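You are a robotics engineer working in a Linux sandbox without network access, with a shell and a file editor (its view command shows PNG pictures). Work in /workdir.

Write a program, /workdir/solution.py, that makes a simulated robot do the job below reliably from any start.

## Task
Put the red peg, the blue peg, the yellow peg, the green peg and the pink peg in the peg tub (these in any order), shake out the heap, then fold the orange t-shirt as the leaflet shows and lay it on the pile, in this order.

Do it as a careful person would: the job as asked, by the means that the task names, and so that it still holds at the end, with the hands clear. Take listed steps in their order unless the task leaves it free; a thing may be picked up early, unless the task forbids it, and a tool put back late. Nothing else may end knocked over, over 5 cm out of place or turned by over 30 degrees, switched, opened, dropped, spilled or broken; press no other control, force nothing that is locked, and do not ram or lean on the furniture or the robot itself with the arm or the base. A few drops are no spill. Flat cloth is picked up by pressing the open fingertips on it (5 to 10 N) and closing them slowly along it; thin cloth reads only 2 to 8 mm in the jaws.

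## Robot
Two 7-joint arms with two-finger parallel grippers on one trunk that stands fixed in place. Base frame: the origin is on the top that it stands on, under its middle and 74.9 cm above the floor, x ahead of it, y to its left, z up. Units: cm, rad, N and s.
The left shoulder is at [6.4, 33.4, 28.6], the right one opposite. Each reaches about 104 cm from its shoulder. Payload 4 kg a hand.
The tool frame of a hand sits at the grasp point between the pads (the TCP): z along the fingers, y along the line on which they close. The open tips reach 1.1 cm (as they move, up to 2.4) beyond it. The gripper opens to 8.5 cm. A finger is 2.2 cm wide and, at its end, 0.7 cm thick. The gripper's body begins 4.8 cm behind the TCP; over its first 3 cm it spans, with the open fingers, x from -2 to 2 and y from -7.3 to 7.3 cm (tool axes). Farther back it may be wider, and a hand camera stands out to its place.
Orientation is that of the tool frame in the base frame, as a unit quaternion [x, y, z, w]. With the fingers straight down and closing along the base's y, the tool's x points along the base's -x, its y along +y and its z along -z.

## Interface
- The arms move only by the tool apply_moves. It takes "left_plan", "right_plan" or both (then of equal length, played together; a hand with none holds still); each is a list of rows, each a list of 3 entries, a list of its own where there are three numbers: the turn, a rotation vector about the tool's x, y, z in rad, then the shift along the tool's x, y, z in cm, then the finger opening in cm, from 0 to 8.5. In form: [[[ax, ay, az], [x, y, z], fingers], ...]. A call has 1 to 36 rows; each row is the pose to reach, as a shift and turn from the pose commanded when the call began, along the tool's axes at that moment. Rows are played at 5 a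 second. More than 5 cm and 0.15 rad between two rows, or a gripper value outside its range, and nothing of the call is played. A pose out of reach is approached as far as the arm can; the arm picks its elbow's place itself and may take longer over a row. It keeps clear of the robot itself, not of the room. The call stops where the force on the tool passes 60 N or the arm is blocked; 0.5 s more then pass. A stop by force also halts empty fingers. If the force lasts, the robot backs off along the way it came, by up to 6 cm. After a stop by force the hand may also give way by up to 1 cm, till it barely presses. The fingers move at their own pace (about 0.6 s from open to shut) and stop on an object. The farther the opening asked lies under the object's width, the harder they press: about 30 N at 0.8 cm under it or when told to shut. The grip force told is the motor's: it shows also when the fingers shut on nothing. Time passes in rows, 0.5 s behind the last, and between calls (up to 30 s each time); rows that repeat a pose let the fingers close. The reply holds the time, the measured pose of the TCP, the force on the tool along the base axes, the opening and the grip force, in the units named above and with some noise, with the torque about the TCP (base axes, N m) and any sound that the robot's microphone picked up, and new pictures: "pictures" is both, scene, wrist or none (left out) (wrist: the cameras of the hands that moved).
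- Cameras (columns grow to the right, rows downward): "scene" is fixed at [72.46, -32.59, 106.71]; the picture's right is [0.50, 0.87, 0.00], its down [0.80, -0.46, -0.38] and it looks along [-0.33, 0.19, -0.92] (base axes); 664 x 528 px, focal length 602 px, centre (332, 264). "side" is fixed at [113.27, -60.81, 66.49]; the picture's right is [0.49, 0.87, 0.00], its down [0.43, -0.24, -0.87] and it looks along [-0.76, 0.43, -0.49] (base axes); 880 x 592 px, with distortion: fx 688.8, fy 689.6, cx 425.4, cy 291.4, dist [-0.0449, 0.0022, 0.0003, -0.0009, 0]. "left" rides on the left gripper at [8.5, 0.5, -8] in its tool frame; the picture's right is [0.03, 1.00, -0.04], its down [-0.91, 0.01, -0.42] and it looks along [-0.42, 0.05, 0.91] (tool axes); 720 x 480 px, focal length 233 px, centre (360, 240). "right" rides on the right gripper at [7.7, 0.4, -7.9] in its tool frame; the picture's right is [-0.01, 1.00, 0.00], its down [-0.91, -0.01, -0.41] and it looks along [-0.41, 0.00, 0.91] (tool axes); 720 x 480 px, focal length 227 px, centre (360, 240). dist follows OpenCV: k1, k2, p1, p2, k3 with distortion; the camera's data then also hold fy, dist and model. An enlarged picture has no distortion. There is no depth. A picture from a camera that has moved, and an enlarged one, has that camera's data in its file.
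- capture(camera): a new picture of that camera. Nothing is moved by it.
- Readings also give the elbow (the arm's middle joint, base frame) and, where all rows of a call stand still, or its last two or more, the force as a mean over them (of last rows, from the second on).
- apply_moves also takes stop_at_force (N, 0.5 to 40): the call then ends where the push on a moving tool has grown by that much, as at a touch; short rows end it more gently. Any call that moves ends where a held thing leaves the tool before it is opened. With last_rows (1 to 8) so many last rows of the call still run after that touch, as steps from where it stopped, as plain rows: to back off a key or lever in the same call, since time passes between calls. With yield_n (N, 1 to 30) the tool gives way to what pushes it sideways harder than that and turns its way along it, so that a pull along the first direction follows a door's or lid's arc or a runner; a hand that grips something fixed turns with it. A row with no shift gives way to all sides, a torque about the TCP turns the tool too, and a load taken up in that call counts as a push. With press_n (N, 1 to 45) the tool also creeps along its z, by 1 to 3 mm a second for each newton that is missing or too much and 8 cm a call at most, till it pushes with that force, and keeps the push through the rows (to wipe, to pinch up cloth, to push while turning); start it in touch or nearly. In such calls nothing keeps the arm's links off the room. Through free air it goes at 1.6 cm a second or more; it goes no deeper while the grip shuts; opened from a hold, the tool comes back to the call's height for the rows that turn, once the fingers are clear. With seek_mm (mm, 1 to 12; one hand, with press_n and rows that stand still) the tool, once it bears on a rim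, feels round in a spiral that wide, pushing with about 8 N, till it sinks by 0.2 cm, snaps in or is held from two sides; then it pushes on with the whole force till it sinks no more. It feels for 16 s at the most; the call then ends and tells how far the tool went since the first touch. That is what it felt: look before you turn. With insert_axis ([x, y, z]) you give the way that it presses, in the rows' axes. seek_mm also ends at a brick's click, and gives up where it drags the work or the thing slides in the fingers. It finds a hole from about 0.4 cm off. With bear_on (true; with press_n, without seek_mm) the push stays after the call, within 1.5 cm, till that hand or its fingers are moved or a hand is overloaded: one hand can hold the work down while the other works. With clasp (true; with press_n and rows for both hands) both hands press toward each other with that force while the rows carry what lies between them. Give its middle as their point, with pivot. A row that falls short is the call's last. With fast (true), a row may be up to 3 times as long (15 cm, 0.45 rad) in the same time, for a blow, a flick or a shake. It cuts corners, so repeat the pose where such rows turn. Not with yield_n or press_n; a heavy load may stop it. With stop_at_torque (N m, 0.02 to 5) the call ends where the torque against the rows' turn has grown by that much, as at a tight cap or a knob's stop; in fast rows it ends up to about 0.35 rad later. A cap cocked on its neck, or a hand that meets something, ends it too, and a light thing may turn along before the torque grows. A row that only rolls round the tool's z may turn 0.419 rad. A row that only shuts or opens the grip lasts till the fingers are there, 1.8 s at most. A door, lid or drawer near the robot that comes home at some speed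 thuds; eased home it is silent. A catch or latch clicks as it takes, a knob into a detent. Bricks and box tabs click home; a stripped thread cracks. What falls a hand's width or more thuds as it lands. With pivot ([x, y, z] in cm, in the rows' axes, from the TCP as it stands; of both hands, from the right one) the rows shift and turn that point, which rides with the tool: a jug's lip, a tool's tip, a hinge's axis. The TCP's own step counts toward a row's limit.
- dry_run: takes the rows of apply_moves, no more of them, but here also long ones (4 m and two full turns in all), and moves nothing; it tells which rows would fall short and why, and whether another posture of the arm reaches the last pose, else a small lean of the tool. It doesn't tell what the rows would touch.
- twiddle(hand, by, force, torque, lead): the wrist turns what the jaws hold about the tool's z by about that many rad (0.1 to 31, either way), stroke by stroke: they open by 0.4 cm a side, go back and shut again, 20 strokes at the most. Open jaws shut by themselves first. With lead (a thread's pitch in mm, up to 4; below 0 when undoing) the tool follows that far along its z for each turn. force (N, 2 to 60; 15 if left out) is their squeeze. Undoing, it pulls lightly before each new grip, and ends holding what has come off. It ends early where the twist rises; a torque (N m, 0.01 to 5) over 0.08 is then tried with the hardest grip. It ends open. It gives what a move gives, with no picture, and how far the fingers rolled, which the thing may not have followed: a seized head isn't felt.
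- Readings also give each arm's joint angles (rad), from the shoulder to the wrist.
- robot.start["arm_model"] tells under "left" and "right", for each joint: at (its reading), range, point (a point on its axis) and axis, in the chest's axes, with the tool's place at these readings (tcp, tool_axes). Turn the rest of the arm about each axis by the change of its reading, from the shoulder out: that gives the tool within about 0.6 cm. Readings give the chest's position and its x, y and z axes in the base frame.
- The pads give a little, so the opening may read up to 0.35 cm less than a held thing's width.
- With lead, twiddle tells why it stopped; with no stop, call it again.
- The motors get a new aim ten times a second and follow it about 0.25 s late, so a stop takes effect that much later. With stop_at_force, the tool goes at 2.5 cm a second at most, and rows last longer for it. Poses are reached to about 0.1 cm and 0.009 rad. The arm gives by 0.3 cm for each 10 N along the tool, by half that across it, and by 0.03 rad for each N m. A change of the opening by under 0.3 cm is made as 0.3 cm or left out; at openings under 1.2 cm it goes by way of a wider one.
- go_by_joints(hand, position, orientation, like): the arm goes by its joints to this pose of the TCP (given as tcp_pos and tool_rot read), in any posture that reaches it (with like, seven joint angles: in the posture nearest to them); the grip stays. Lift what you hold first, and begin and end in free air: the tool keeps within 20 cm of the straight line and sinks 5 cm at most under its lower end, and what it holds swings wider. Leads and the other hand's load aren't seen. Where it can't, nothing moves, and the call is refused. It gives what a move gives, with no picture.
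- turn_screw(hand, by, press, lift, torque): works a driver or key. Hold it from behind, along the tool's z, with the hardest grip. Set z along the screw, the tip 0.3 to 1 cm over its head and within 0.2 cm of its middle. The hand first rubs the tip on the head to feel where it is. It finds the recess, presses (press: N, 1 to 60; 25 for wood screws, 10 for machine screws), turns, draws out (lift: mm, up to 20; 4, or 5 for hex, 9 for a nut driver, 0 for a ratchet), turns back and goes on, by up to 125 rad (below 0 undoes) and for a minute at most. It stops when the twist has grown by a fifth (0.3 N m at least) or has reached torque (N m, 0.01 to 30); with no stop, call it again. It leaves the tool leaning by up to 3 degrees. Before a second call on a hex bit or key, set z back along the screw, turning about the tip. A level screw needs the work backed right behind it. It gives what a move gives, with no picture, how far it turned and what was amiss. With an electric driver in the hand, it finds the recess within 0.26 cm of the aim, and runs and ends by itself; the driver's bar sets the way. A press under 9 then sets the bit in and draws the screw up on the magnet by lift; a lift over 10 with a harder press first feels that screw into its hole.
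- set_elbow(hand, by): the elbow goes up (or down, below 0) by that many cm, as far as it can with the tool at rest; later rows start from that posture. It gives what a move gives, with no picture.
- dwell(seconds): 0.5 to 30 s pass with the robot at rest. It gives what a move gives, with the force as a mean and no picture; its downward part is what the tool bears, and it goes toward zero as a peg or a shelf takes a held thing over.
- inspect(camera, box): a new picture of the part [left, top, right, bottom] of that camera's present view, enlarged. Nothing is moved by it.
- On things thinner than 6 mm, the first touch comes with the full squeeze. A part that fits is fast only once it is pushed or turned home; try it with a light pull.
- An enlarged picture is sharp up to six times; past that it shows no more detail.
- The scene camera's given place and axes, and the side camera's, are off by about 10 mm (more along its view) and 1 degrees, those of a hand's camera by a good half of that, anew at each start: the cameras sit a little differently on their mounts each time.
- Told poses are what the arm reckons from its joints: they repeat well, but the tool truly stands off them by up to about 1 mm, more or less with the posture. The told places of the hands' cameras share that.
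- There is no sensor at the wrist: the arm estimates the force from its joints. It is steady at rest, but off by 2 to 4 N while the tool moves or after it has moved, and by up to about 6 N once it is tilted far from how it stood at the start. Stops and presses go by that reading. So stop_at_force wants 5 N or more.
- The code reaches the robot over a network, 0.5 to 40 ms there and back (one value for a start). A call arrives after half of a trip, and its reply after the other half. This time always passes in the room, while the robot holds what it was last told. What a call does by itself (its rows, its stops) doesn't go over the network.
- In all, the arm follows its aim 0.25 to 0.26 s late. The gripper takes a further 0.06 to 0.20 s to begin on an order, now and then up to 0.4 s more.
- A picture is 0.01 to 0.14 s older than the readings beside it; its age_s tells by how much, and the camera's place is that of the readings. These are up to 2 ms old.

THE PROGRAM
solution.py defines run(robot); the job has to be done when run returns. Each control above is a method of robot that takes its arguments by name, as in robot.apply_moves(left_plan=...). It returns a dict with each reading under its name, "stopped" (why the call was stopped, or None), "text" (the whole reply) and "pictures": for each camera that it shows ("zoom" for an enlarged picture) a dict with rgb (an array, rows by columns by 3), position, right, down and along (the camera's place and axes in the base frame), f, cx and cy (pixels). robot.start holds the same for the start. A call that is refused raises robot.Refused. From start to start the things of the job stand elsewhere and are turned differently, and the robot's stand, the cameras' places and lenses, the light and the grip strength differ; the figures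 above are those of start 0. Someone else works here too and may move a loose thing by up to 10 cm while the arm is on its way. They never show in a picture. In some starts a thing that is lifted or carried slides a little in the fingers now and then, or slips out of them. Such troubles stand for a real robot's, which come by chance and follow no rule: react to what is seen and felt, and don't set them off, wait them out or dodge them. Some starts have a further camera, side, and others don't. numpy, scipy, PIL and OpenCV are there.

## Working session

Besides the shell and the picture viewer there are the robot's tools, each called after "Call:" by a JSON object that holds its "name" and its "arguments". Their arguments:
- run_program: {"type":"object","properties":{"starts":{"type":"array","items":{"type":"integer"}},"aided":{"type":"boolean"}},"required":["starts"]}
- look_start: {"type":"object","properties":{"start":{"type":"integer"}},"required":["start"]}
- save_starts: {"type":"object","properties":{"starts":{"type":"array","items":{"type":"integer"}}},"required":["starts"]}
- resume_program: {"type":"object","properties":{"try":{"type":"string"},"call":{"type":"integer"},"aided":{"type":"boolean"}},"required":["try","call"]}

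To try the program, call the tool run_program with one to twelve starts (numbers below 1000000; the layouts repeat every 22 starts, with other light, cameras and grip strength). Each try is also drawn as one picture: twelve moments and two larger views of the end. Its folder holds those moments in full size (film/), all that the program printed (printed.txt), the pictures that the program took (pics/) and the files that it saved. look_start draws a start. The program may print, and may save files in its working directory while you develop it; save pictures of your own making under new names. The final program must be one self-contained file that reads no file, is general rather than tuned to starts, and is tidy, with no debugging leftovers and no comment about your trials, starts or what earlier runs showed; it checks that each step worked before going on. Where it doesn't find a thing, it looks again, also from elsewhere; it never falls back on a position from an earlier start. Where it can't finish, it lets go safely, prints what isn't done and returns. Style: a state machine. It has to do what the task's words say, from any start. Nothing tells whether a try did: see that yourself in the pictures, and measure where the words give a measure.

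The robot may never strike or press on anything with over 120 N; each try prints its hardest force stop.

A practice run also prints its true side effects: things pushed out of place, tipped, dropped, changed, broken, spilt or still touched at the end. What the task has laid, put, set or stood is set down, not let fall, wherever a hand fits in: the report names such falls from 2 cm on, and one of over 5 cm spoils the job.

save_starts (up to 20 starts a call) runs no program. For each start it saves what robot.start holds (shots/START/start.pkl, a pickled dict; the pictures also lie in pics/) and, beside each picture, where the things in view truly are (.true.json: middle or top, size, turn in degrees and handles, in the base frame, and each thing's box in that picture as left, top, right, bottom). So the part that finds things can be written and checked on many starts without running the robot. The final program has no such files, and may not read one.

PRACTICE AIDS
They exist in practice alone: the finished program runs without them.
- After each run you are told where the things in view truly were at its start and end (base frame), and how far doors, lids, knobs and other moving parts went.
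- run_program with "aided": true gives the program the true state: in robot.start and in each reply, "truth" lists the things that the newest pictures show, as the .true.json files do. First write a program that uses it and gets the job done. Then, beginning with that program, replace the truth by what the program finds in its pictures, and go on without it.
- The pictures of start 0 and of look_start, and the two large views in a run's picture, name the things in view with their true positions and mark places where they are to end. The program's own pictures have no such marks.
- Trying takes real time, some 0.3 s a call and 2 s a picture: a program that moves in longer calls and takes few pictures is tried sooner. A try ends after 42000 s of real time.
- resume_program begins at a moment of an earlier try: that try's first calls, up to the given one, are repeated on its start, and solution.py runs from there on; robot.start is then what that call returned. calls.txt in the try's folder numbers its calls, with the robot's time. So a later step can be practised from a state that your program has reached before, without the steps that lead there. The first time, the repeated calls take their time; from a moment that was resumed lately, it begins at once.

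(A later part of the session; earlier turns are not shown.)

```bash
cd /workdir && cat dev/src/40_cloth* dev/src/50_job*
```

```text
# ---------------------------------------------------------------- handling cloth

class Cloth:
    """Pinches, lifts, shakes and lays cloth."""

    def __init__(self, arms, room):
        self.arms, self.room = arms, room

    def holds(self, hand):
        return self.arms.grip[hand] == 0 and self.arms.opening(hand) > 0.08

    def check_held(self, hands):
        if not all(map(self.holds, hands)):
            raise Trouble("the cloth left the fingers")

    def finger_levels(self, spot):
        """What each open finger would come down on at a spot; the tub counts as endlessly high."""
        corners = np.array([[spot.at + side * reach * spot.inward + edge * across(spot.inward) for edge in (-1.3, 1.3)
                             for reach in (spot.opening / 2, spot.opening / 2 + 1)] for side in (1, -1)])
        in_tub = (np.abs(self.room.tub.local(corners)) < np.add(TUB, 2) / 2).all(-1)
        return np.where(in_tub, np.inf, self.room.surface(corners)).max(1)

    def level_spot(self, spot, toward):
        """The spot, moved toward a point as far as is needed for both fingers to stand on one level."""
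        for shift in np.arange(0, 4.6, 0.5):
            moved = replace(spot, at=spot.at + shift * unit(toward - spot.at))
            first, second = self.finger_levels(moved)
            if first == second < np.inf:
                return moved
        return spot

    def over_spot(self, spot, height):
        level = min(self.finger_levels(spot).max(), self.room.table + PILE_TOP)
        return Way(xyz(spot.at, level + spot.thickness + height), spot.opening, float(angle_of(spot.inward)), spot.slack,
                   lean=spot.lean)

    def pinch(self, spots, then, clearance=12.0):
        """Press the open fingertips on each spot and close them along the cloth."""
        arms = self.arms
        presses = {hand: self.over_spot(spot, 0.15) for hand, spot in spots.items()}
        arms.travel({hand: self.over_spot(spot, 5.0) for hand, spot in spots.items()}, clearance,
                    {hand: [presses[hand]] + then[hand] for hand in spots})
        arms.go({hand: [way] for hand, way in presses.items()}, then, pace=(1.8, 0.1), hold=1)
        pressed = {hand: np.r_[spots[hand].at, max(way.at[2], arms.tip(hand)[2] - 0.3), arms.pose(hand)[3:]]
                   for hand, way in presses.items()}
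        for attempt in range(3):
            shut = {}
            for hand, pose in pressed.items():
                jaws = across(along(pose[3]))
                slide = 0.3 * pose[6] * (jaws @ spots[hand].inward) * jaws
                shut[hand] = [pose + [*slide, -0.3, 0, 0, 0, -pose[6]]]
            arms.play(shut)
            pressed = {hand: pose + [*(0.7 * spots[hand].inward), -0.12, 0, 0, 0, 0.5]
                       for hand, pose in pressed.items() if not self.holds(hand)}
            if not pressed:
                return
            if attempt < 2:
                arms.play({hand: [pose + [0, 0, 2, 0, 0, 0, 0]] * 3 + [pose] * 2 for hand, pose in pressed.items()})
        raise Trouble("the fingers closed on nothing")

    def let_go(self, hands, opening=4.0, away=(0.0, 0.0)):
        """Open the fingers, draw them off to the side if `away` tells so, and lift them."""
        arms = self.arms
        lift = 0.1 if STYLE == "sweep" else 1.0
        arms.nudge({hand: [0.1 * UP] * 3 + [xyz(away, lift)] if norm(away) else 0.3 * UP for hand in hands}, grip=opening,
                   pace=(1.6, 0.1))
        arms.go({hand: [Way(arms.tip(hand) + 7 * UP, opening, arms.pose(hand)[3] + math.pi / 2, tilt=deg(63), cant=deg(56),
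                            lean=arms.pose(hand)[4:6])] for hand in hands})

    def swing(self, spot, target, height):
        """The ways of a pinched edge as it is folded over to a target."""
        start, level = spot.bite, self.room.surface(spot.at)
        length, ways = norm(target - start), []
        for t in (0.17, 0.35, 0.55, 0.78, 1.0):
            share = 0.3 * (1 - math.cos(math.pi * t)) + 0.4 * t
            z = level + share * (self.room.surface(target) + height - level) + (0.36 * length + 0.5) * math.sin(math.pi * t)
            lean = None if spot.lean is None else spot.lean * (1 - t) - t * deg(48) * unit(target - start)
            ways.append(Way(xyz(start + share * (target - start), z), 0.0, float(angle_of(spot.inward)),
                            min(spot.slack + deg(15), deg(90)), deg(56), deg(48), lean=lean))
        return ways

    def folders(self, folds):
        """The cost of making these folds at once, and which hand is to make which."""
        choices = []
        for hands in itertools.permutations(HANDS, len(folds)):
            ways = {hand: [self.over_spot(fold[0], 0.0), *self.swing(*fold)[2::2]] for hand, fold in zip(hands, folds)}
            choices.append((self.arms.cost(ways), dict(zip(hands, folds))))
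        return min(choices, key=lambda choice: choice[0])

    def fold(self, folds, away):
        """Each hand pinches its spot, carries it over to its target and lets go at its height."""
        ways = {hand: self.swing(*fold) for hand, fold in folds.items()}
        self.pinch({hand: fold[0] for hand, fold in folds.items()}, ways)
        self.arms.go(ways, pace=(3.2, 0.13))
        self.check_held(folds)
        self.let_go(folds, 3.5, away)

    def line(self):
        """The middle of the two hands, the direction from the right to the left one, and their distance."""
        left, right = (self.arms.tip(hand) for hand in HANDS)
        return (left + right) / 2, float(angle_of(left - right)), float(norm(left - right))

    @staticmethod
    def abreast(start, *stops):
        """Both hands' ways through stops given like `line`, with the arms never crossing."""
        stops = [np.r_[middle, math.pi / 2 + wrap(angle - math.pi / 2), span] for middle, angle, span in (start, *stops)]
        ways = {hand: [] for hand in HANDS}
        for a, b in zip(stops, stops[1:]):
            count = max(1, math.ceil(norm(b[:3] - a[:3]) / 22), math.ceil(abs(b[3] - a[3]) / deg(25)))
            for stop, hand in itertools.product(np.linspace(a, b, count + 1)[1:], HANDS):
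                ways[hand].append(Way(stop[:3] + SIDE[hand] * xyz(along(stop[3]) * stop[4] / 2, 0.0), turn=(b[3] - a[3]) / count))
        return ways

    def stretch(self, widest):
        """Draw the hands apart till the cloth is taut."""
        middle, angle, span = self.line()
        if widest > span + 1:
            self.arms.go(self.abreast(self.line(), (middle, angle, widest)), pace=(1.2, 0.1), stop_at_force=6)
        self.check_held(HANDS)
        return self.line()[2] - 1.2

    def shake(self, hands, direction, size, times):
        beat = size * np.array([[*direction, -1.0], [*direction, -1.0], [0, 0, 0], [0, 0, 0]])
        self.arms.nudge({hand: np.tile(beat, (times, 1)) for hand in hands}, pace=(14.0, 0.44))
        self.check_held(hands)



class PileMover:
    """Slides the pile over the table, with its board clasped between the shut hands."""

    def __init__(self, arms, room):
        self.arms, self.room = arms, room

    def ways(self, hold, frames, gap=0.0, height=0.35):
        out, turns = unit(hold[0] - hold[1]), np.diff([frame.angle for frame in (self.room.pile, *frames)])
        return {hand: [Way(xyz(frame.world(point + SIDE[hand] * gap * out), self.room.table + height), turn=turn,
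                           wall=-SIDE[hand] * along(frame.angle + angle_of(out))) for frame, turn in zip(frames, turns)]
                for hand, point in zip(HANDS, hold)}

    def plan(self, goal):
        """The cost of sliding the pile to a goal, the best hold for it and the frames on the way."""
        start = self.room.pile
        shift, turn = goal.origin - start.origin, wrap(goal.angle - start.angle)
        frames = [Frame(start.origin + s * shift, start.angle + s * turn)
                  for s in np.linspace(0, 1, 2 + int(max(abs(turn) / deg(16), norm(shift) / 15)))]
        likely = sorted(pile_holds(), key=lambda hold: sum(pair_strain(*xyz(f.world(hold), 0.0)) for f in (start, goal)))
        with self.room.without_pile():
            costs = [self.arms.plan(self.ways(hold, frames[::len(frames) - 1]), False)[1] for hold in likely[:4]]
        return min(costs), likely[np.argmin(costs)], frames

    def slide(self, goal):
        arms, room = self.arms, self.room
        _, hold, frames = self.plan(goal)
        above, beside, close = (self.ways(hold, frames[:1], *place) for place in ((3.0, 11.0), (2.0,), (0.6,)))
        onward = self.ways(hold, frames[1:], 0.6)
        with room.without_pile():
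            arms.travel({hand: above[hand][0] for hand in HANDS}, 16.0, {hand: beside[hand] + onward[hand] for hand in HANDS})
            arms.go({hand: beside[hand] + close[hand] for hand in HANDS}, onward, pace=GENTLE)
            poses = arms.plan(onward)[0]
            try:
                arms.play({hand: [arms.pose(hand)] * 6 + list(poses[hand]) for hand in HANDS}, (2.0, 0.08), clasp=True, press_n=10)
            finally:
                left, right = (arms.tip(hand)[:2] for hand in HANDS)
                angle = goal.angle + wrap(angle_of(left - right) - angle_of(hold[0] - hold[1]) - goal.angle)
                room.pile = Frame(Frame((left + right) / 2, angle).world(-hold.mean(0)), angle)
            beside, above = (self.ways(hold, [room.pile], *place) for place in ((2.0,), (3.0, 12.0)))
            arms.go({hand: beside[hand] + above[hand] for hand in HANDS})

# ---------------------------------------------------------------- the job

# How far ahead in its frame, and how high, the hands are while hanging cloth is laid down.
LAY_BY_HEM = ((42.5, 46), (42.5, 38), (39.5, 32), (6.5, 2.2), (1.5, 1.0))
LAY_BY_SHOULDERS = ((0, 44), (0, 36), (3, 30), (32, 2.2), (37, 1.0))
LAY_ON_PILE = ((13.5, 25), (13.5, 21), (9, 17.7), (-5.8, 4.2), (-8.8, 1.2))
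LAY_BY_DIAGONAL = ((27, 34), (27, 24), (4, 2.5), (0, 1.5))
LAY_BY_ONE_END = ((40, 52), (40, 44), (3, 5), (0, 2))
TUB_SLOTS = ((-3.4, 0.0), (3.4, 0.0), (0.0, 0.0), (-1.7, 1.0), (1.7, 1.0))


class Job:
    """The state machine. Each state is a method that does one step, checks it and returns the next state."""

    def __init__(self, robot):
        self.room = Room()
        self.arms = Arms(robot, self.room)
        self.eyes = Eyes(self.arms)
        self.cloth = Cloth(self.arms, self.room)
        self.mover = PileMover(self.arms, self.room)
        self.undone = ["put the pegs in the tub", "shake out the heap", "fold the t-shirt", "lay it neatly on the pile"]
        self.fallback = self.survey
        self.visits = {}
        self.views = []
        self.stowed = set()
        self.pegs = self.peg = self.peg_in_hand = None
        self.shirt = self.laid = self.frame = self.layout = self.home = self.after_pile = None
        self.stands_tried = []

    def run(self):
        state = self.survey
        while state:
            try:
                state = state()
            except Trouble as trouble:
                print(f"{state.__name__}: {trouble}")
                remedies = ((self.recover, 16), (self.give_up, 1), (self.stop, 3))
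                state = next((remedy for remedy, most in remedies if self.again(remedy.__name__, most)), None)
        if self.undone:
            print("Not done: " + "; ".join(self.undone))

    def again(self, what, most):
        """Count an attempt at something; false once there have been more than `most`."""
        self.visits[what] = self.visits.get(what, 0) + 1
        return self.visits[what] <= most

    def done(self, *steps):
        self.undone = [step for step in self.undone if step not in steps]

    # ---- getting out of trouble

    def recover(self):
        self.clear_hands()
        return self.fallback

    def give_up(self):
        self.fallback = self.after_pile = self.stop
        self.clear_hands()
        return self.return_pile

    def stop(self):
        self.fallback = self.stop
        self.clear_hands()

    def clear_hands(self):
        """Set down whatever is held, open the fingers and take both hands to their rests."""
        arms, room = self.arms, self.room
        full = [hand for hand in HANDS if arms.grip[hand] < 2 and arms.opening(hand) > arms.grip[hand] + 0.08
                and arms.tip(hand)[2] > room.highest(arms.tip(hand), 1.0) + 2.5]
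        if full and self.again("set down", 2):
            tips = np.array([arms.tip(hand) for hand in full])
            shifts = room.grid.xy[::2, ::2].reshape(-1, 2) - tips[:, :2].mean(0)
            cost = norm(shifts) + sum(5 * strain(hand, tip + xyz(shifts, 0.0))
                                      + 9 * over(10.0, room.grid.at(np.minimum(room.clear, room.inland), tip[:2] + shifts))
                                      for hand, tip in zip(full, tips))
            places = tips[:, :2] + shifts[np.argmin(cost)]
            arms.go({hand: [Way(xyz(place, z), arms.grip[hand]) for z in (max(tips[:, 2].max(), room.table + 8), room.table + 7)]
                     for hand, place in zip(full, places)})
            arms.nudge({hand: (room.surface(place) + 0.6 - arms.tip(hand)[2]) * UP for hand, place in zip(full, places)},
                       pace=(0.5, 0.1), stop_at_force=7)
        self.visits["set down"] = 0
        arms.nudge({hand: 0.3 * UP for hand in HANDS}, grip=2.8)
        if self.again("go to rest", 3):
            if any(norm(arms.tip(hand) - REST[hand]) > 2 for hand in HANDS) and self.visits["go to rest"] != 2:
                arms.part()
            arms.travel({}, 16.0)
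        else:
            for hand in sorted(HANDS, key=lambda h: SIDE[h] * arms.tip(h)[1]):
                arms.unwind(hand, [*REST[hand], azimuth(hand, REST[hand]), 0, 0])
        self.visits["go to rest"] = 0

    # ---- looking

    def look(self, points, height, clearance=14.0):
        """A view of places on the table from about that far above them."""
        points = xyz(points, self.room.table)
        way = Way((points.min(0) + points.max(0)) / 2 + height * UP, 4.0, sees=points)
        hand = min(HANDS, key=lambda h: self.arms.cost({h: [way]}) + 0.005 * norm(self.arms.tip(h) - way.at))
        self.arms.travel({hand: way}, clearance)
        return self.eyes.take(hand)

    def survey(self):
        arms = self.arms
        if not self.again("survey", 3):
            return self.stop
        arms.rise(41.0)
        shift = 7.0 * (self.visits["survey"] - 1)
        for k, (x, y, z, heading, tilt) in enumerate(((48, 25, 48, 0, 40), (40, 22, 46, 90, 22), (44, 24, 35, -50, 14))):
            poses = {hand: [x + shift, SIDE[hand] * (y + shift), z, SIDE[hand] * deg(heading),
                            *(deg(tilt) * along(SIDE[hand] * deg(heading)))] for hand in HANDS}
            if k == 0:
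                for hand in sorted(HANDS, key=lambda h: SIDE[h] * arms.tip(h)[1]):
                    arms.unwind(hand, poses[hand])
            else:
                arms.play({hand: [np.array([*pose, 4.0])] for hand, pose in poses.items()}, BRISK, hold=1)
            self.views += [self.eyes.take(hand) for hand in HANDS]
        self.eyes.calibrate(self.views)
        return self.touch_table if self.room.survey(self.views) else self.survey

    def touch_table(self):
        """Feel for the table's height at a bare place."""
        arms, room = self.arms, self.room
        bare = room.grid.depth(room.bare & (room.clear > 0))
        places = xyz(room.grid.xy[bare > 5], 0.0)
        costs = {hand: strain(hand, places) + 0.03 * norm(places[:, :2] - room.heap) + 0.3 * over(11.0, bare[bare > 5])
                 for hand in HANDS}
        ways = {hand: Way(places[np.argmin(costs[hand])] + 2.5 * UP, 0.0, 0.0, deg(90), tilt=0.0) for hand in HANDS}
        hand = min(HANDS, key=lambda h: arms.cost({h: [ways[h]]}))
        arms.travel({hand: ways[hand]}, 16.0)
        if not arms.nudge({hand: -5.5 * UP}, pace=(0.25, 0.1), stop_at_force=6):
            raise Trouble("the table was not felt")
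        room.table = arms.tip(hand)[2] + 0.13
        arms.nudge({hand: 4 * UP})
        return self.study_pile

    def study_pile(self):
        room = self.room
        self.fallback = self.study_pile
        if not self.again("study pile", 3):
            return self.survey
        self.views.append(self.look(room.pile.corners((34, 30)), 24.0 + 8 * self.visits["study pile"], 16.0))
        self.eyes.calibrate(self.views)
        pile = find_pile(self.views[-1], room)
        if not pile:
            return self.study_pile
        room.pile = pile
        room.update()
        return self.choose_peg

    # ---- pegs

    def choose_peg(self):
        """See which pegs are still outside the tub and pick the next one."""
        room = self.room
        self.fallback = self.choose_peg
        doubts = self.visits.get("look for pegs", 0)
        view = self.look(room.board.corners((36, 30)) + 8 * min(doubts, 1) * along(2.0 * doubts), 38.0 + 4 * doubts, 16.0)
        tub = find_tub(view, room)
        room.tub = tub or room.tub
        room.board = find_board(view, room)
        room.update()
        self.pegs = {colour: peg for colour, peg in find_pegs(view, room, Grid(room.board, (76, 66), 0.2)).items()
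                     if colour not in self.stowed or abs(peg.length - PEG_LENGTH) < 1 and self.visits[colour] < 3}
        self.stowed -= set(self.pegs)
        if not (tub and (self.pegs or len(self.stowed) == len(PEG_COLOURS))) and self.again("look for pegs", 4):
            return self.choose_peg
        if tub and self.pegs and self.again("peg", 16):
            self.peg = min(self.pegs.values(), key=lambda p: (self.visits.get(p.colour, 0), norm(p.frame.origin - tub.origin)))
            return self.take_peg
        if len(self.stowed) < len(PEG_COLOURS):
            return self.stop
        self.done("put the pegs in the tub")
        return self.plan_layout

    def take_peg(self):
        """Look at the peg from close above till the hand is well placed, and pick it up."""
        arms, peg = self.arms, self.peg
        self.again(peg.colour, 0)
        others = [other for other in self.pegs.values() if other is not peg]

        def way(height):
            shift, opening, level = peg_grip(peg, others, self.room)
            return Way(xyz(peg.frame.world((shift, 0)), level + height), opening, peg.frame.angle + math.pi / 2,
                       deg(10), deg(42), deg(16))

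        hand = min(HANDS, key=lambda h: arms.cost({h: [way(9.0), way(0.5)]}) + 4 * self.visits.get((peg.colour, h), 0))
        self.again((peg.colour, hand), 0)
        for _ in range(3):
            arms.travel({hand: way(9.0)}, 14.0, {hand: [way(0.5)]})
            aimed, peg = peg, find_pegs(self.eyes.take(hand), self.room, Grid(peg.frame, (30, 30), 0.1)).get(peg.colour)
            if not peg:
                return self.choose_peg
            off = np.abs(aimed.frame.local(peg.frame.origin))
            if off[1] < 0.8 and off[0] < 0.8 + abs(PEG_LENGTH - peg.length) / 2:
                peg = peg if peg.length > PEG_LENGTH - 0.8 else aimed
                break
        arms.go({hand: [way(3.0)]}, {hand: [way(0.5)]})
        touched = arms.go({hand: [way(0.5)]}, pace=GENTLE, stop_at_force=8)
        arms.nudge({hand: (0.3 if touched else -0.1) * UP}, grip=0.6)
        if not 0.8 < arms.opening(hand) < 2.6:
            arms.nudge({hand: [0.3 * UP, 0.3 * UP, 8 * UP]}, grip=4.0)
            return self.choose_peg
        pose = arms.pose(hand)
        self.peg_in_hand = (peg.frame.origin - pose[:2]) @ along(pose[3]), pose[4:6] @ along(pose[3])
        arms.go({hand: [replace(way(8.0), grip=0.6)]})
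        return self.stow_peg

    def stow_peg(self):
        """Lower the peg, as level as it lay, into the next free slot of the tub."""
        arms, room = self.arms, self.room
        hand = min(HANDS, key=arms.grip.get)
        (slot, layer), (ahead, pitch) = TUB_SLOTS[min(len(self.stowed), 4)], self.peg_in_hand
        kept = float(np.clip(pitch, -deg(28), deg(28)))

        def way(height, offset=0.0):
            return Way(xyz(room.tub.world((slot, 0)) - offset, room.table + height), 0.6, room.tub.angle,
                       pitch=kept, tilt=0.0, cant=deg(16))

        for _ in range(3):
            arms.travel({hand: way(12.0)}, 9.0, {hand: [way(TUB_FLOOR + 1)]})
            tub = find_tub(self.eyes.take(hand), room)
            if not tub or norm(tub.origin - room.tub.origin) < 1.5:
                break
            room.tub = tub
            room.update()
        if arms.opening(hand) < 0.8:
            raise Trouble("the peg left the fingers")
        offset = ahead * along(arms.pose(hand)[3])
        lowest = way(TUB_FLOOR + 0.5 + max(layer, PEG_LENGTH / 2 * math.sin(abs(pitch - kept))), offset)
        arms.go({hand: [way(TUB_TOP + 1.5, offset)]}, {hand: [lowest]})
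        arms.go({hand: [lowest]}, pace=(0.4, 0.1), stop_at_force=7)
        arms.nudge({hand: 0.1 * UP}, grip=2.7)
        arms.go({hand: [replace(way(8.0, offset), grip=2.7)]})
        self.stowed.add(self.peg.colour)
        return self.choose_peg
```

```bash
cd /workdir && cat dev/src/60_spread* dev/src/70_fold* dev/src/90*
```

```text
    # ---- shaking out and spreading

    def plan_layout(self):
        self.layout = Layout(self.room)
        self.laid = Frame(self.room.heap, 0.0).corners((34, 34))
        self.fallback = self.shake_out
        return self.shake_out

    def see_shirt(self, height=0.5):
        """Look at where the shirt was left, and from elsewhere if it is not all in view."""
        room, points = self.room, self.laid
        for attempt in range(4):
            view = self.look(points, 46.0)
            shirt = Shirt(view, room, Grid(Frame(points.mean(0), 0.0), (110, 110), 0.5), height)
            if not shirt.found:
                points = Frame(self.layout.middle + 20 * along(2.1 * attempt), 0.0).corners((50, 50))
                continue
            frame, size = shirt.grid.rectangle(shirt.mask)
            rim = shirt.grid.depth(shirt.mask)
            self.laid = points = cv2.convexHull((shirt.outline + 3 * unit(shirt.outline - shirt.centre)).astype(np.float32))[::2, 0]
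            around = shirt.tones[(rim < -0.9) & (rim > -2), 2]
            if 4 * np.isnan(around).mean() + np.mean(around < -1.3) < 0.03 or attempt > 1:
                view = self.eyes.enlarge(view, xyz(frame.corners(size + 4), room.table))
                self.shirt = Shirt(view, room, Grid(Frame(frame.origin, 0.0), (72, 72), 0.125), height)
                if self.shirt.found:
                    return self.shirt
        raise Trouble("the t-shirt is not to be seen")

    def trail(self, spot, shakes):
        """Lift the shirt by one spot, shake it and draw it out on the table; returns where the spot ends."""
        arms, cloth, table = self.arms, self.cloth, self.room.table
        outline = np.array([(-2, 4), (48, 8), (48, -8), (-2, -4)])
        places = Places.roomy(self.room, outline)
        cost = places.crowding(self.room, outline)
        cost += np.minimum(pair_strain(places.at((0, 0)), places.at((46, 0))), pair_strain(places.at((46, 0)), places.at((0, 0))))
        cost += 0.05 * norm(places.at((23, 0))[:, :2] - self.layout.middle)
        (_, lane), hand = min(((places.best(cost + arms.cost({h: [cloth.over_spot(spot, 0.0)]}) + strain(h, places.at((0, 0)))
                                            + strain(h, places.at((40, 0), 52))), h) for h in HANDS), key=lambda c: c[0][0])
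        top = xyz(lane.world((28, 0)), table + 57)
        lift = [Way(xyz(spot.at, table + 16)), Way((xyz(self.shirt.centre, table + 30) + top) / 2), Way(top)]
        lay = [Way(xyz(lane.world((ahead, 0)), table + height)) for ahead, height in LAY_BY_ONE_END]
        lay[-1].at[2] += self.room.surface(lane.origin) - table
        cloth.pinch({hand: spot}, {hand: lift}, 16.0)
        arms.go({hand: lift}, {hand: lay}, pace=BRISK)
        if shakes:
            cloth.shake([hand], -0.4 * along(azimuth(hand, top)), 10.0, shakes)
        arms.go({hand: lay})
        cloth.check_held([hand])
        self.laid = lane.world([(-4, 8), (52, 12), (52, -12), (-4, -8)])
        cloth.let_go([hand], 5.5)
        return lane.origin

    def shake_out(self):
        """Hanging from any spot, the shirt's lowest point is an end of it; from that end, the opposite one."""
        if not self.again("shake out", 5):
            return self.stop
        shirt = self.see_shirt()
        rim = [shirt.spot(shirt.outermost(along(a)), 2.0) for a in np.radians(np.arange(0, 360, 30))]
        held = self.trail(min(rim, key=lambda spot: min(strain(h, xyz(spot.at, 0.0)) for h in HANDS)
                              + 0.5 * over(10.0, self.room.grid.at(self.room.clear, spot.at))
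                              - 0.1 * norm(spot.at - shirt.centre)), 3)
        shirt = self.see_shirt()
        held = self.trail(shirt.spot(shirt.farthest(held)), 1)
        shirt = self.see_shirt()
        tail = shirt.farthest(held)
        self.relay([shirt.spot(tail), shirt.spot(shirt.farthest(tail))], DIAGONAL + 1, LAY_BY_DIAGONAL,
                   np.array([(-2, 25), (26, 10), (26, -10), (-2, -25)]),
                   lambda places: 0.5 * places.one_hand((20, 0)))
        return self.judge

    def judge(self):
        """See how the shirt lies, and what brings it nearer to lying flat and face down where it can be folded."""
        self.fallback = self.judge
        shirt = self.see_shirt()
        frame, follows = shirt.match()
        self.frame, here = frame, Places(frame.origin, frame.angle)
        hem, top = follows[RIM[:, 0] < 0.1].sum(), follows[RIM[:, 0] > 24].sum()
        hem_off = norm(frame.local(shirt.corners(frame, deg(135))) - [HEM, HEM * MIRROR]).max()
        collar_off = norm(shirt.collar(frame) - [NECK, NECK * MIRROR]).max()
        body, yoke = shirt.covers(frame, (2, 31), (-13, 14)), shirt.covers(frame, (31, 38), (-13, 14))
        slack = 0.2 * self.visits.get("lay", 0)
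        hem_lies, top_lies = hem_off < 2.4 + slack and hem > 15, collar_off < 2.4 + slack and yoke > 0.96
        self.measures = dict(hem=hem, top=top, hem_off=hem_off, collar_off=collar_off, body=body, yoke=yoke, area=shirt.area, sun=shirt.grid.area(shirt.sun), fold=self.layout.folding(here)[0], move=self.layout.moving_on(here)[0])  # DEV
        if hem_lies and top_lies and body > 0.97 and shirt.area > 1250 and not shirt.face_up:
            if self.layout.folding(here, BODY)[0] < self.layout.moving_on(here)[0] + 8 or not self.again("move the shirt", 2):
                return self.fold_sides
        if not self.again("lay", 12):
            return self.stop
        for possible, state in ((hem_lies, self.lay_by_hem), (top > 25 and yoke > 0.85, self.lay_by_shoulders),
                                (hem > 8 and follows.sum() > 24, self.lay_by_hem)):
            if possible and self.again(state.__name__, 2):
                self.visits["lay_by_hem" if state == self.lay_by_shoulders else "lay_by_shoulders"] = 0
                return state
        self.visits["lay_by_hem"] = self.visits["lay_by_shoulders"] = 0
        return self.shake_out

    def corner_spot(self, corner, edge, body, over):
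        """A pinch at a corner, from which an edge runs one way and the body another; `over` if it is to be turned over."""
        lean = deg(35) * body if over else None
        if STYLE == "across":
            spot = Spot(corner + 1.4 * edge + 1.0 * body, edge, 3.8, lean=lean)
        else:
            spot = Spot(corner + 1.6 * edge + 1.1 * body, body, 3.6, lean=0 * body if over and STYLE == "cant" else None)
        return self.cloth.level_spot(spot, corner + 9 * (edge + body))

    def lay_by_hem(self):
        shirt, frame = self.shirt, self.frame
        spots = [self.corner_spot(corner, -side * frame.left, frame.ahead, shirt.face_up)
                 if norm(frame.local(corner) - HEM * (1, side)) < 3 else shirt.spot(corner)
                 for side, corner in zip((1, -1), shirt.corners(frame, deg(135)))]
        self.relay(spots, 31.0, LAY_BY_HEM, OUTLINE, self.layout.spreading, shirt.face_up)
        return self.judge

    def lay_by_shoulders(self):
        shirt, frame = self.shirt, self.frame
        spots = [self.corner_spot(shirt.nearest(frame.world(SHOULDER_TIP * (1, side))), -side * frame.left, -frame.ahead, shirt.face_up)
                 for side in (1, -1)]
        self.relay(spots, 31.0, LAY_BY_SHOULDERS, OUTLINE, self.layout.spreading, shirt.face_up)
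        return self.judge

    def relay(self, spots, widest, path, outline, wish, flip=None):
        """Lift the shirt by two spots, draw them taut, shake it and lay it down again.

        It is laid where its outline has room and `wish` costs least, turned over or not if `flip` tells.
        """
        arms, cloth, table, centre = self.arms, self.cloth, self.room.table, self.shirt.centre
        places = Places.roomy(self.room, outline)
        cost = places.crowding(self.room, outline) + wish(places)
        (first, highest), (last, _) = path[0], path[-1]
        half, choices = widest / 2 - 2, []
        for pair in (spots, spots[::-1]):
            grasp = dict(zip(HANDS, pair))
            picking = arms.cost({hand: [cloth.over_spot(spot, 0.0)] for hand, spot in grasp.items()})
            picking += pair_strain(xyz(pair[0].at, 0.0), xyz(pair[1].at, 0.0))
            lying = np.sign((first - last) * across(centre - pair[1].at) @ (pair[0].at - pair[1].at))
            for side in (1, -1) if flip is None else (-lying if flip else lying,):
                laying = sum(places.two_hands((ahead, half), side, height) for ahead, height in (path[0], path[-1]))
                for least, frame in places.few(cost + laying, 4):
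                    ends = {hand: [Way(xyz(frame.world((ahead, SIDE[hand] * side * half)), table + height))
                                   for ahead, height in (path[0], path[-1])] for hand in HANDS}
                    choices.append((least + picking + arms.cost(ends), frame, side, grasp))
        _, frame, side, grasp = min(choices, key=lambda choice: choice[0])
        left, right = grasp["left"].bite, grasp["right"].bite
        middle, angle, span = (left + right) / 2, float(angle_of(left - right)), float(norm(left - right))
        final = frame.angle + side * math.pi / 2
        top = xyz(frame.world((0.6 * first + 0.4 * last, 0)), table + highest + 5)
        lift = cloth.abreast((xyz(middle, table), angle, span), (xyz(0.6 * middle + 0.4 * centre, table + 15), angle, span),
                             (xyz((centre + top[:2]) / 2, table + highest - 6), angle, span), (top, final, span))
        cloth.pinch(grasp, lift)
        self.laid = frame.world(outline)
        arms.go(lift, pace=(7.0, 0.2))
        cloth.check_held(HANDS)
        span = cloth.stretch(widest)
        cloth.shake(HANDS, -0.7 * np.sign(frame.ahead[0] + 1e-6) * frame.ahead, 4.5, 2)
        floor, forward = self.room.surface(frame.world([(last, span / 2), (last, -span / 2)])).max(), np.sign(last - first) * frame.ahead
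        lay = cloth.abreast(cloth.line(), *[(xyz(frame.world((ahead, 0)), max(table + height, floor + 0.8)), final, span)
                                            for ahead, height in path])
        for ways in lay.values() if flip and STYLE != "sweep" else ():
            ways[-1].lean = ways[-2].lean = -deg(50) * forward
        arms.go(lay)
        cloth.check_held(HANDS)
        cloth.let_go(HANDS, away=(5.0 if STYLE == "sweep" else 2.5) * bool(flip) * forward)

    # ---- folding

    def fold_sides(self):
        """Fold each side over by its hem corner and by its sleeve's seam, so that the sleeve lies back on it."""
        cloth, shirt, frame = self.cloth, self.shirt, self.frame
        self.done("shake out the heap")
        self.visits["lay"] = 0
        if not self.again("fold", 4):
            return self.stop
        foot = np.mean([shirt.edge(frame.world((5, 0)), side * frame.left) for side in (1, -1)], 0)
        axis = unit(frame.world(shirt.collar(frame).mean(0)) - foot)
        self.frame = frame = Frame(foot - 5 * axis, float(angle_of(axis)))
        for k, side in enumerate((1, -1)):
            shirt, inward = self.see_shirt() if k else shirt, -side * frame.left
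            sleeve = min(17.0, side * frame.local(shirt.edge(frame.world((33, 0)), -inward))[1] - 1.3)
            seam = Spot(frame.world((33, side * sleeve)), inward, 3.0)
            if STYLE == "across":
                seam = Spot(frame.world((34, side * sleeve)), -frame.ahead, 3.0)
            spots = (cloth.level_spot(seam, seam.at + inward), self.corner_spot(shirt.corners(frame, deg(135))[k], frame.ahead, inward, True))
            folds = []
            for spot, crease in zip(spots, (FOLDED[1] / 2 + 0.9, FOLDED[1] / 2 + 0.2)):
                ahead, left = frame.local(spot.bite)
                folds.append((spot, frame.world((ahead, 2 * side * crease - left)), 1.0))
            together, singly = cloth.folders(folds), [cloth.folders([fold]) for fold in folds]
            for _, work in [together] if together[0] < singly[0][0] + singly[1][0] + 10 else singly:
                cloth.fold(work, (3.5 if STYLE == "sweep" else 1.0) * inward)
        return self.fold_hem

    def fold_hem(self):
        """Check the strip that the sides have left, and fold its hem up to the collar."""
        shirt = self.see_shirt()
        frame, size = shirt.rectangle(self.frame.angle)
        self.measures = dict(length=size[0], width=size[1], out=shirt.sticks_out(frame, size), off=self.frame.local(frame.origin)[1], **{f"w{v}": norm(shirt.edge(frame.world((v - 21, 0)), frame.left) - shirt.edge(frame.world((v - 21, 0)), -frame.left)) for v in (3, 20, 35)})  # DEV
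        if not self.good_enough(abs(size[1] - FOLDED[1]) - 2.2, shirt.sticks_out(frame, size) - 2.5):
            return self.shake_out
        crease, folds = size[0] / 2 - FOLDED[0] - 0.8, []
        for side in (1, -1):
            if STYLE == "across":
                corner = shirt.corners(frame, deg(135))[(1 - side) // 2]
                spot = Spot(corner - 1.0 * side * frame.left + 1.1 * frame.ahead, -side * frame.left, 3.6, deg(45), 0.1, deg(35) * frame.ahead)
            else:
                spot = Spot(shirt.edge(frame.world((0, 6.4 * side)), -frame.ahead) + 0.9 * frame.ahead, frame.ahead, 3.8, deg(30), 0.1,
                            0 * frame.ahead if STYLE == "cant" else None)
            spot = self.cloth.level_spot(spot, spot.at + frame.ahead)
            ahead, left = frame.local(spot.bite)
            folds.append((spot, frame.world((2 * crease - ahead, left)), 1.8))
        self.cloth.fold(self.cloth.folders(folds)[1], (4.5 if STYLE == "sweep" else 2.5) * frame.ahead)
        self.frame = frame
        self.laid = frame.world([(-4, 13), (25, 13), (25, -13), (-4, -13)])
        return self.check_packet

    def good_enough(self, *excesses):
        """Whether no measure is over its limit; the last attempt at folding is judged less strictly."""
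        return max(excesses) < (0.0 if self.visits["fold"] < 3 else 1.5)

    def check_packet(self):
        """Check the folded shirt, wherever it lies."""
        self.fallback = self.check_packet
        shirt = self.see_shirt(0.8)
        if self.on_pile().mean() > 0.1:
            return self.check_pile
        self.frame, size = shirt.rectangle(self.frame.angle)
        self.measures = dict(length=size[0], width=size[1], out=shirt.sticks_out(self.frame, size), fill=shirt.area / size.prod())  # DEV
        neat = self.good_enough(*np.abs(size - FOLDED) - 2.2, shirt.sticks_out(self.frame, size) - 1.6)
        if neat and not shirt.face_up:
            return self.fetch_pile if self.again("fetch the pile", 7) else self.give_up
        self.after_pile = self.shake_out
        return self.return_pile

    # ---- the pile

    def on_pile(self):
        """Which of the shirt's points lie over the pile."""
        return (np.abs(self.room.pile.local(self.shirt.points)) < np.divide(PILE, 2)).all(1)

    def see_pile(self):
        room = self.room
        for height in (36.0, 44.0, 52.0):
            view = self.look(room.pile.corners((36, 32)), height, 16.0)
            pile = find_pile(view, room)
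            if not pile:
                shirt = Shirt(view, room, Grid(room.pile, (56, 56), 0.25), PILE_TOP + 1.2)
                pile = shirt.found and abs(shirt.area - 400) < 100 and shirt.rectangle(room.pile.angle)[0]
            if pile:
                room.pile = Frame(pile.origin, room.pile.angle + wrap(pile.angle - room.pile.angle, math.pi))
                room.update()
                return room.pile
        raise Trouble("the pile is not to be seen")

    def closed_end(self, side):
        """The spots at which the hands take the folded shirt."""
        frame, spots = self.frame, {}
        for hand in HANDS:
            left = SIDE[hand] * side
            end = self.shirt.edge(frame.world((0, left * CARRY)), -frame.ahead)
            spots[hand] = Spot(end + frame.ahead, frame.ahead, 5.5, deg(30), 0.15, 0 * frame.ahead if STYLE == "cant" else None)
            if STYLE == "across":
                edge = self.shirt.edge(end + 2.5 * frame.ahead - 3 * left * frame.left, left * frame.left) - 1.1 * frame.ahead
                spots[hand] = Spot(edge - 1.0 * left * frame.left, -left * frame.left, 4.4, deg(45), 0.15, deg(35) * frame.ahead)
        return spots

    def carry(self, spots, pile):
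        """The ways of the hands that lift the folded shirt by its closed end and lay it on a pile, turned over."""
        left, right = (spots[hand].bite for hand in HANDS)
        middle, angle, span, ahead = (left + right) / 2, float(angle_of(left - right)), norm(left - right), self.frame.ahead
        side, table = -np.sign(across(ahead) @ (left - right)), self.room.table
        stops = [(xyz(middle + v * ahead, table + z), angle, span) for v, z in ((0, 0), (4.5, 8), (13, 19), (14, 30))]
        stops += [(xyz(pile.world((v, 0)), table + PILE_TOP + z), pile.angle + side * math.pi / 2, span) for v, z in LAY_ON_PILE]
        ways = self.cloth.abreast(*stops)
        for path in ways.values():
            if STYLE == "sweep":
                path[-1] = replace(path[-1], jaws=pile.angle, slack=deg(45), cant=deg(16))
            else:
                path[-1].lean = path[-2].lean = deg(48) * pile.ahead
        return ways

    def carrying_cost(self, side, pile):
        spots = self.closed_end(-side)
        return self.arms.cost({hand: [self.cloth.over_spot(spots[hand], 0.0), *path[:-4], path[-1]]
                               for hand, path in self.carry(spots, pile).items()})

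    def fetch_pile(self):
        """Slide the pile to where both hands can lay the shirt on it, if they can't where it stands."""
        pile = self.see_pile()
        self.home = self.home or pile
        stands = sorted(self.layout.pile_stands(5, walk(self.shirt.outline, 5.0)[0]), key=lambda stand: stand[0])
        with self.room.without_pile():
            stands = sorted(((cost + self.carrying_cost(side, stand) + 8 * sum(stand.near(tried) for tried in self.stands_tried), stand)
                             for cost, stand, side in stands), key=lambda stand: stand[0])
        _, stand = min(stands[:3], key=lambda s: s[0] + (0 if s[1].near(pile) else self.mover.plan(s[1])[0]))
        self.stands_tried.append(stand)
        if not stand.near(pile):
            self.mover.slide(stand)
            self.see_pile()
        return self.lay_on_pile

    def lay_on_pile(self):
        """Lift the folded shirt by its closed end and lay it down the other way, so that it is turned over."""
        cloth, pile = self.cloth, self.room.pile
        self.frame = self.see_shirt(0.8).rectangle(self.frame.angle)[0]
        spots = self.closed_end(-min((1, -1), key=lambda side: self.carrying_cost(side, pile)))
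        ways = self.carry(spots, pile)
        cloth.pinch(spots, ways, 15.0)
        self.laid = pile.corners((32, 28))
        self.arms.go(ways, pace=(3.0, 0.12))
        cloth.check_held(HANDS)
        cloth.let_go(HANDS, 4.5 if STYLE == "sweep" else 3.2, -(5.0 if STYLE == "sweep" else 3.0) * pile.ahead)
        self.stands_tried.clear()
        return self.check_pile

    def check_pile(self):
        """Check that the shirt lies neatly on the pile, with its edges on the pile's and its print on top."""
        pile, shirt = self.room.pile, self.see_shirt(PILE_TOP + 1.2)
        frame, size = shirt.rectangle(pile.angle)
        off_edges = np.abs(pile.local(frame.corners(size)) - pile.local(pile.corners(PILE))).max()
        self.measures = dict(length=size[0], width=size[1], dv=pile.local(frame.origin)[0], du=pile.local(frame.origin)[1], turn=math.degrees(frame.angle - pile.angle), edges=off_edges, out=shirt.sticks_out(frame, size), fill=shirt.area / size.prod())  # DEV
        neat = shirt.face_up and max(*np.abs(size - PILE), off_edges) < 2.4 and shirt.sticks_out(frame, size) < 1.5
        if neat:
            self.done("fold the t-shirt", "lay it neatly on the pile")
        elif self.visits["fold"] < 3 and self.again("take back", 4):
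            return self.take_back
        self.after_pile = self.stop
        return self.return_pile

    def take_back(self):
        """Lift the shirt off the pile and put it down where it was folded, to begin anew."""
        arms, cloth, room = self.arms, self.cloth, self.room
        points = self.shirt.points[self.shirt.grid.depth(self.shirt.mask)[self.shirt.mask] > 3]
        spot = Spot(points[np.argmin(norm(points - room.pile.origin))], room.pile.ahead, 5.0, thickness=0.5)
        spot = cloth.level_spot(spot, self.shirt.centre)
        ways = [Way(xyz(xy, room.table + z)) for xy, z in ((spot.at, 42), (self.frame.origin, 42), (self.frame.origin, 6))]
        hand = min(HANDS, key=lambda h: arms.cost({h: [cloth.over_spot(spot, 0.0), *ways]}))
        cloth.pinch({hand: spot}, {hand: ways}, 18.0)
        self.laid = self.frame.corners((36, 36))
        arms.go({hand: ways})
        cloth.check_held([hand])
        cloth.let_go([hand], 5.5)
        return self.check_packet

    def return_pile(self):
        """Slide the pile back to where it stood, and see that it stands there."""
        self.fallback = self.return_pile
        if self.home and self.visits.get("return the pile"):
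            self.see_pile()
        if self.home and not self.room.pile.near(self.home, 3.0, deg(15)) and self.again("return the pile", 4):
            self.mover.slide(self.home)
            return self.return_pile
        if self.visits.pop("return the pile", 0) > 4:
            self.undone.append("put the pile back in its place")
        self.fallback = self.after_pile
        return self.after_pile


def run(robot):
    Job(robot).run()
```

```bash
cd /workdir && cat tools/dry.py tools/fake.py; nproc; free -g
```

```text
"""plan the cloth work on all known layouts with the fake robot"""
from fake import *
import traceback
ims=[]; want=list(map(int,sys.argv[2:])); S.STYLE=sys.argv[1]
for s,f in rooms().items():
  if want and s not in want: continue
  im=None
  for side,col in ((1,(255,140,0)),(-1,(0,200,255))):
    j,rb=job(f); t=time.time(); j.plan_layout(); cost,fr=j.layout.benches[side]
    if im is None: im,px=plot(j.room)
    out=f"{s} side {side:2d} bench {cost:.1f} {fr.origin.round()} {math.degrees(fr.angle):.0f}"
    cv2.polylines(im,[px(fr.world(S.OUTLINE))],True,col,1)
    def see(h=0): return j.shirt
    j.see_shirt=see; j.see_pile=lambda: (j.arms.travel({},16),j.room.pile)[1]
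    R_=lambda a,b,w: fr.world([(a,w),(b,w),(b,-w),(a,-w)])
    j.frame=fr
    for st,P in (('lay_by_hem',fr.world(S.OUTLINE)),('lay_by_shoulders',fr.world(S.OUTLINE)),('fold_sides',fr.world(S.OUTLINE)),('fold_hem',R_(0,42,9)),('check_packet',R_(20,42,9)),('fetch_pile',None),('lay_on_pile',None),('return_pile',None)):
        if P is not None: j.shirt=poly_shirt(P)
        j.worst=[0]
        try: getattr(j,st)(); j.arms.travel({},14)
        except S.Trouble as e: out+=' !'+str(e)[:12]
        if st!='check_packet': out+=f" {st.split('_')[-1][:4]} {max(j.worst):.0f}"
        if st=='fetch_pile':
            p=j.room.pile; out+=f" {p.origin.round()} {math.degrees(p.angle):.0f}"
            cv2.polylines(im,[px(p.corners(S.PILE_BOARD)),px(p.world([(0,0),(13,0)]))],True,col,1)
    print(out,f"sim {rb.t:.0f} cpu {time.time()-t:.0f}",flush=True)
  im=im[60:380,80:390].copy(); label(im,str(s)); ims.append(im)
sheet(ims,'/workdir/view/a.png',5)
"""a robot that reaches every pose at once, and a shirt made of a polygon: to try the planning alone"""
import sys,time,math; sys.path.insert(0,'/workdir/tools')
from pk import *
from scipy.spatial.transform import Rotation as R
class Fake:
    class Refused(Exception): pass
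    def __init__(s):
        s.start=pickle.load(open('/workdir/shots/0/start.pkl','rb')); s.n=dict(s.start); s.t=0; s.rows=0
    def rep(s):
        for h in S.HANDS:
            tcp=np.array(s.n[h+'_tcp_pos']); ax=R.from_quat(s.n[h+'_tool_rot']).as_matrix()
            s.n[h+'_elbow']=S.raised_elbow(h,tcp-31*ax[:,2])[1]; s.n[h+'_joint angles']=[-S.SIDE[h]*S.azimuth(h,tcp)]
        s.n['stopped']=None; return dict(s.n)
    def apply_moves(s,**k):
        for h in S.HANDS:
            if h+'_plan' in k:
                P=k[h+'_plan']; m=3 if k.get('fast') else 1
                sh=np.array([[0,0,0]]+[r[1] for r in P]); ro=R.from_rotvec([[0,0,0]]+[r[0] for r in P])
                assert S.norm(np.diff(sh,axis=0)).max()<=5*m and (ro[:-1].inv()*ro[1:]).magnitude().max()<=0.15*m
                a,t,g=P[-1]; r=R.from_quat(s.n[h+'_tool_rot'])
                s.n[h+'_tcp_pos']=np.array(s.n[h+'_tcp_pos'])+r.apply(t); s.n[h+'_tool_rot']=(r*R.from_rotvec(a)).as_quat(); s.n[h+'_opening']=max(g,0.7); n=len(P)
        s.t+=0.2*n+0.5; return s.rep()
    def go_by_joints(s,hand,position,orientation,like):
        s.n[hand+'_tcp_pos']=position; s.n[hand+'_tool_rot']=orientation; return s.rep()
    def set_elbow(s,**k): return s.rep()
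def poly_shirt(P):
    sh=S.Shirt.__new__(S.Shirt); g=sh.grid=S.Grid(S.Frame(P.mean(0),0.0),(72,72),0.25)
    sh.mask=cv2.fillPoly(np.zeros(g.shape,np.uint8),[np.rint(g.index(P)[:,::-1]).astype(np.int32)],1)>0
    sh.points=g.xy[sh.mask]; sh.face_up=False; sh.found=True; sh.centre=sh.points.mean(0); sh.area=g.area(sh.mask)
    sh.outline=g.place(cv2.findContours(sh.mask.astype(np.uint8),cv2.RETR_EXTERNAL,cv2.CHAIN_APPROX_NONE)[0][0][:,0,::-1]); return sh
def rooms():
    out={}
    for f in sorted(glob.glob('/workdir/runs/0*_start*/log.txt')):
        r,s=int(f.split('/')[-2][:3]),int(f.split('start')[1][:-8])
        if r>=25 and s%22 not in out and len(files(r,s))>9: out[s%22]=files(r,s)[9]
    return dict(sorted(out.items()))
def job(f):
    rb=Fake(); j=S.Job(rb); j.room.__dict__.update(room(load(f)).__dict__)
    for h in S.HANDS: j.arms.grip[h]=4.0; j.arms.unwind(h,[*S.REST[h],S.azimuth(h,S.REST[h]),0,0])
    j.worst=[]; fo=j.arms.follow
    def follow(p,w,**k): j.worst.append(w); return fo(p,w,**k)
    j.arms.follow=follow
    return j,rb
def plot(r):
    im=np.zeros(r.grid.shape+(3,),np.uint8); im[r.top]=(0,90,0); im[r.floor>0]=(150,120,60); im[r.heights>0]=(200,200,200)
    im=cv2.resize(im[::-1,::-1],None,fx=2.5,fy=2.5,interpolation=cv2.INTER_NEAREST)
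    px=lambda P: np.rint((189.5-r.grid.index(P))[...,::-1]*2.5).astype(np.int32)
    for p in S.POSTS: cv2.circle(im,tuple(px(np.array(p)).tolist()),12,(90,90,90),-1)
    return im,px
2
               total        used        free      shared  buff/cache   available
Mem:               3           0           3           0           0           3
Swap:              0           0           0
```

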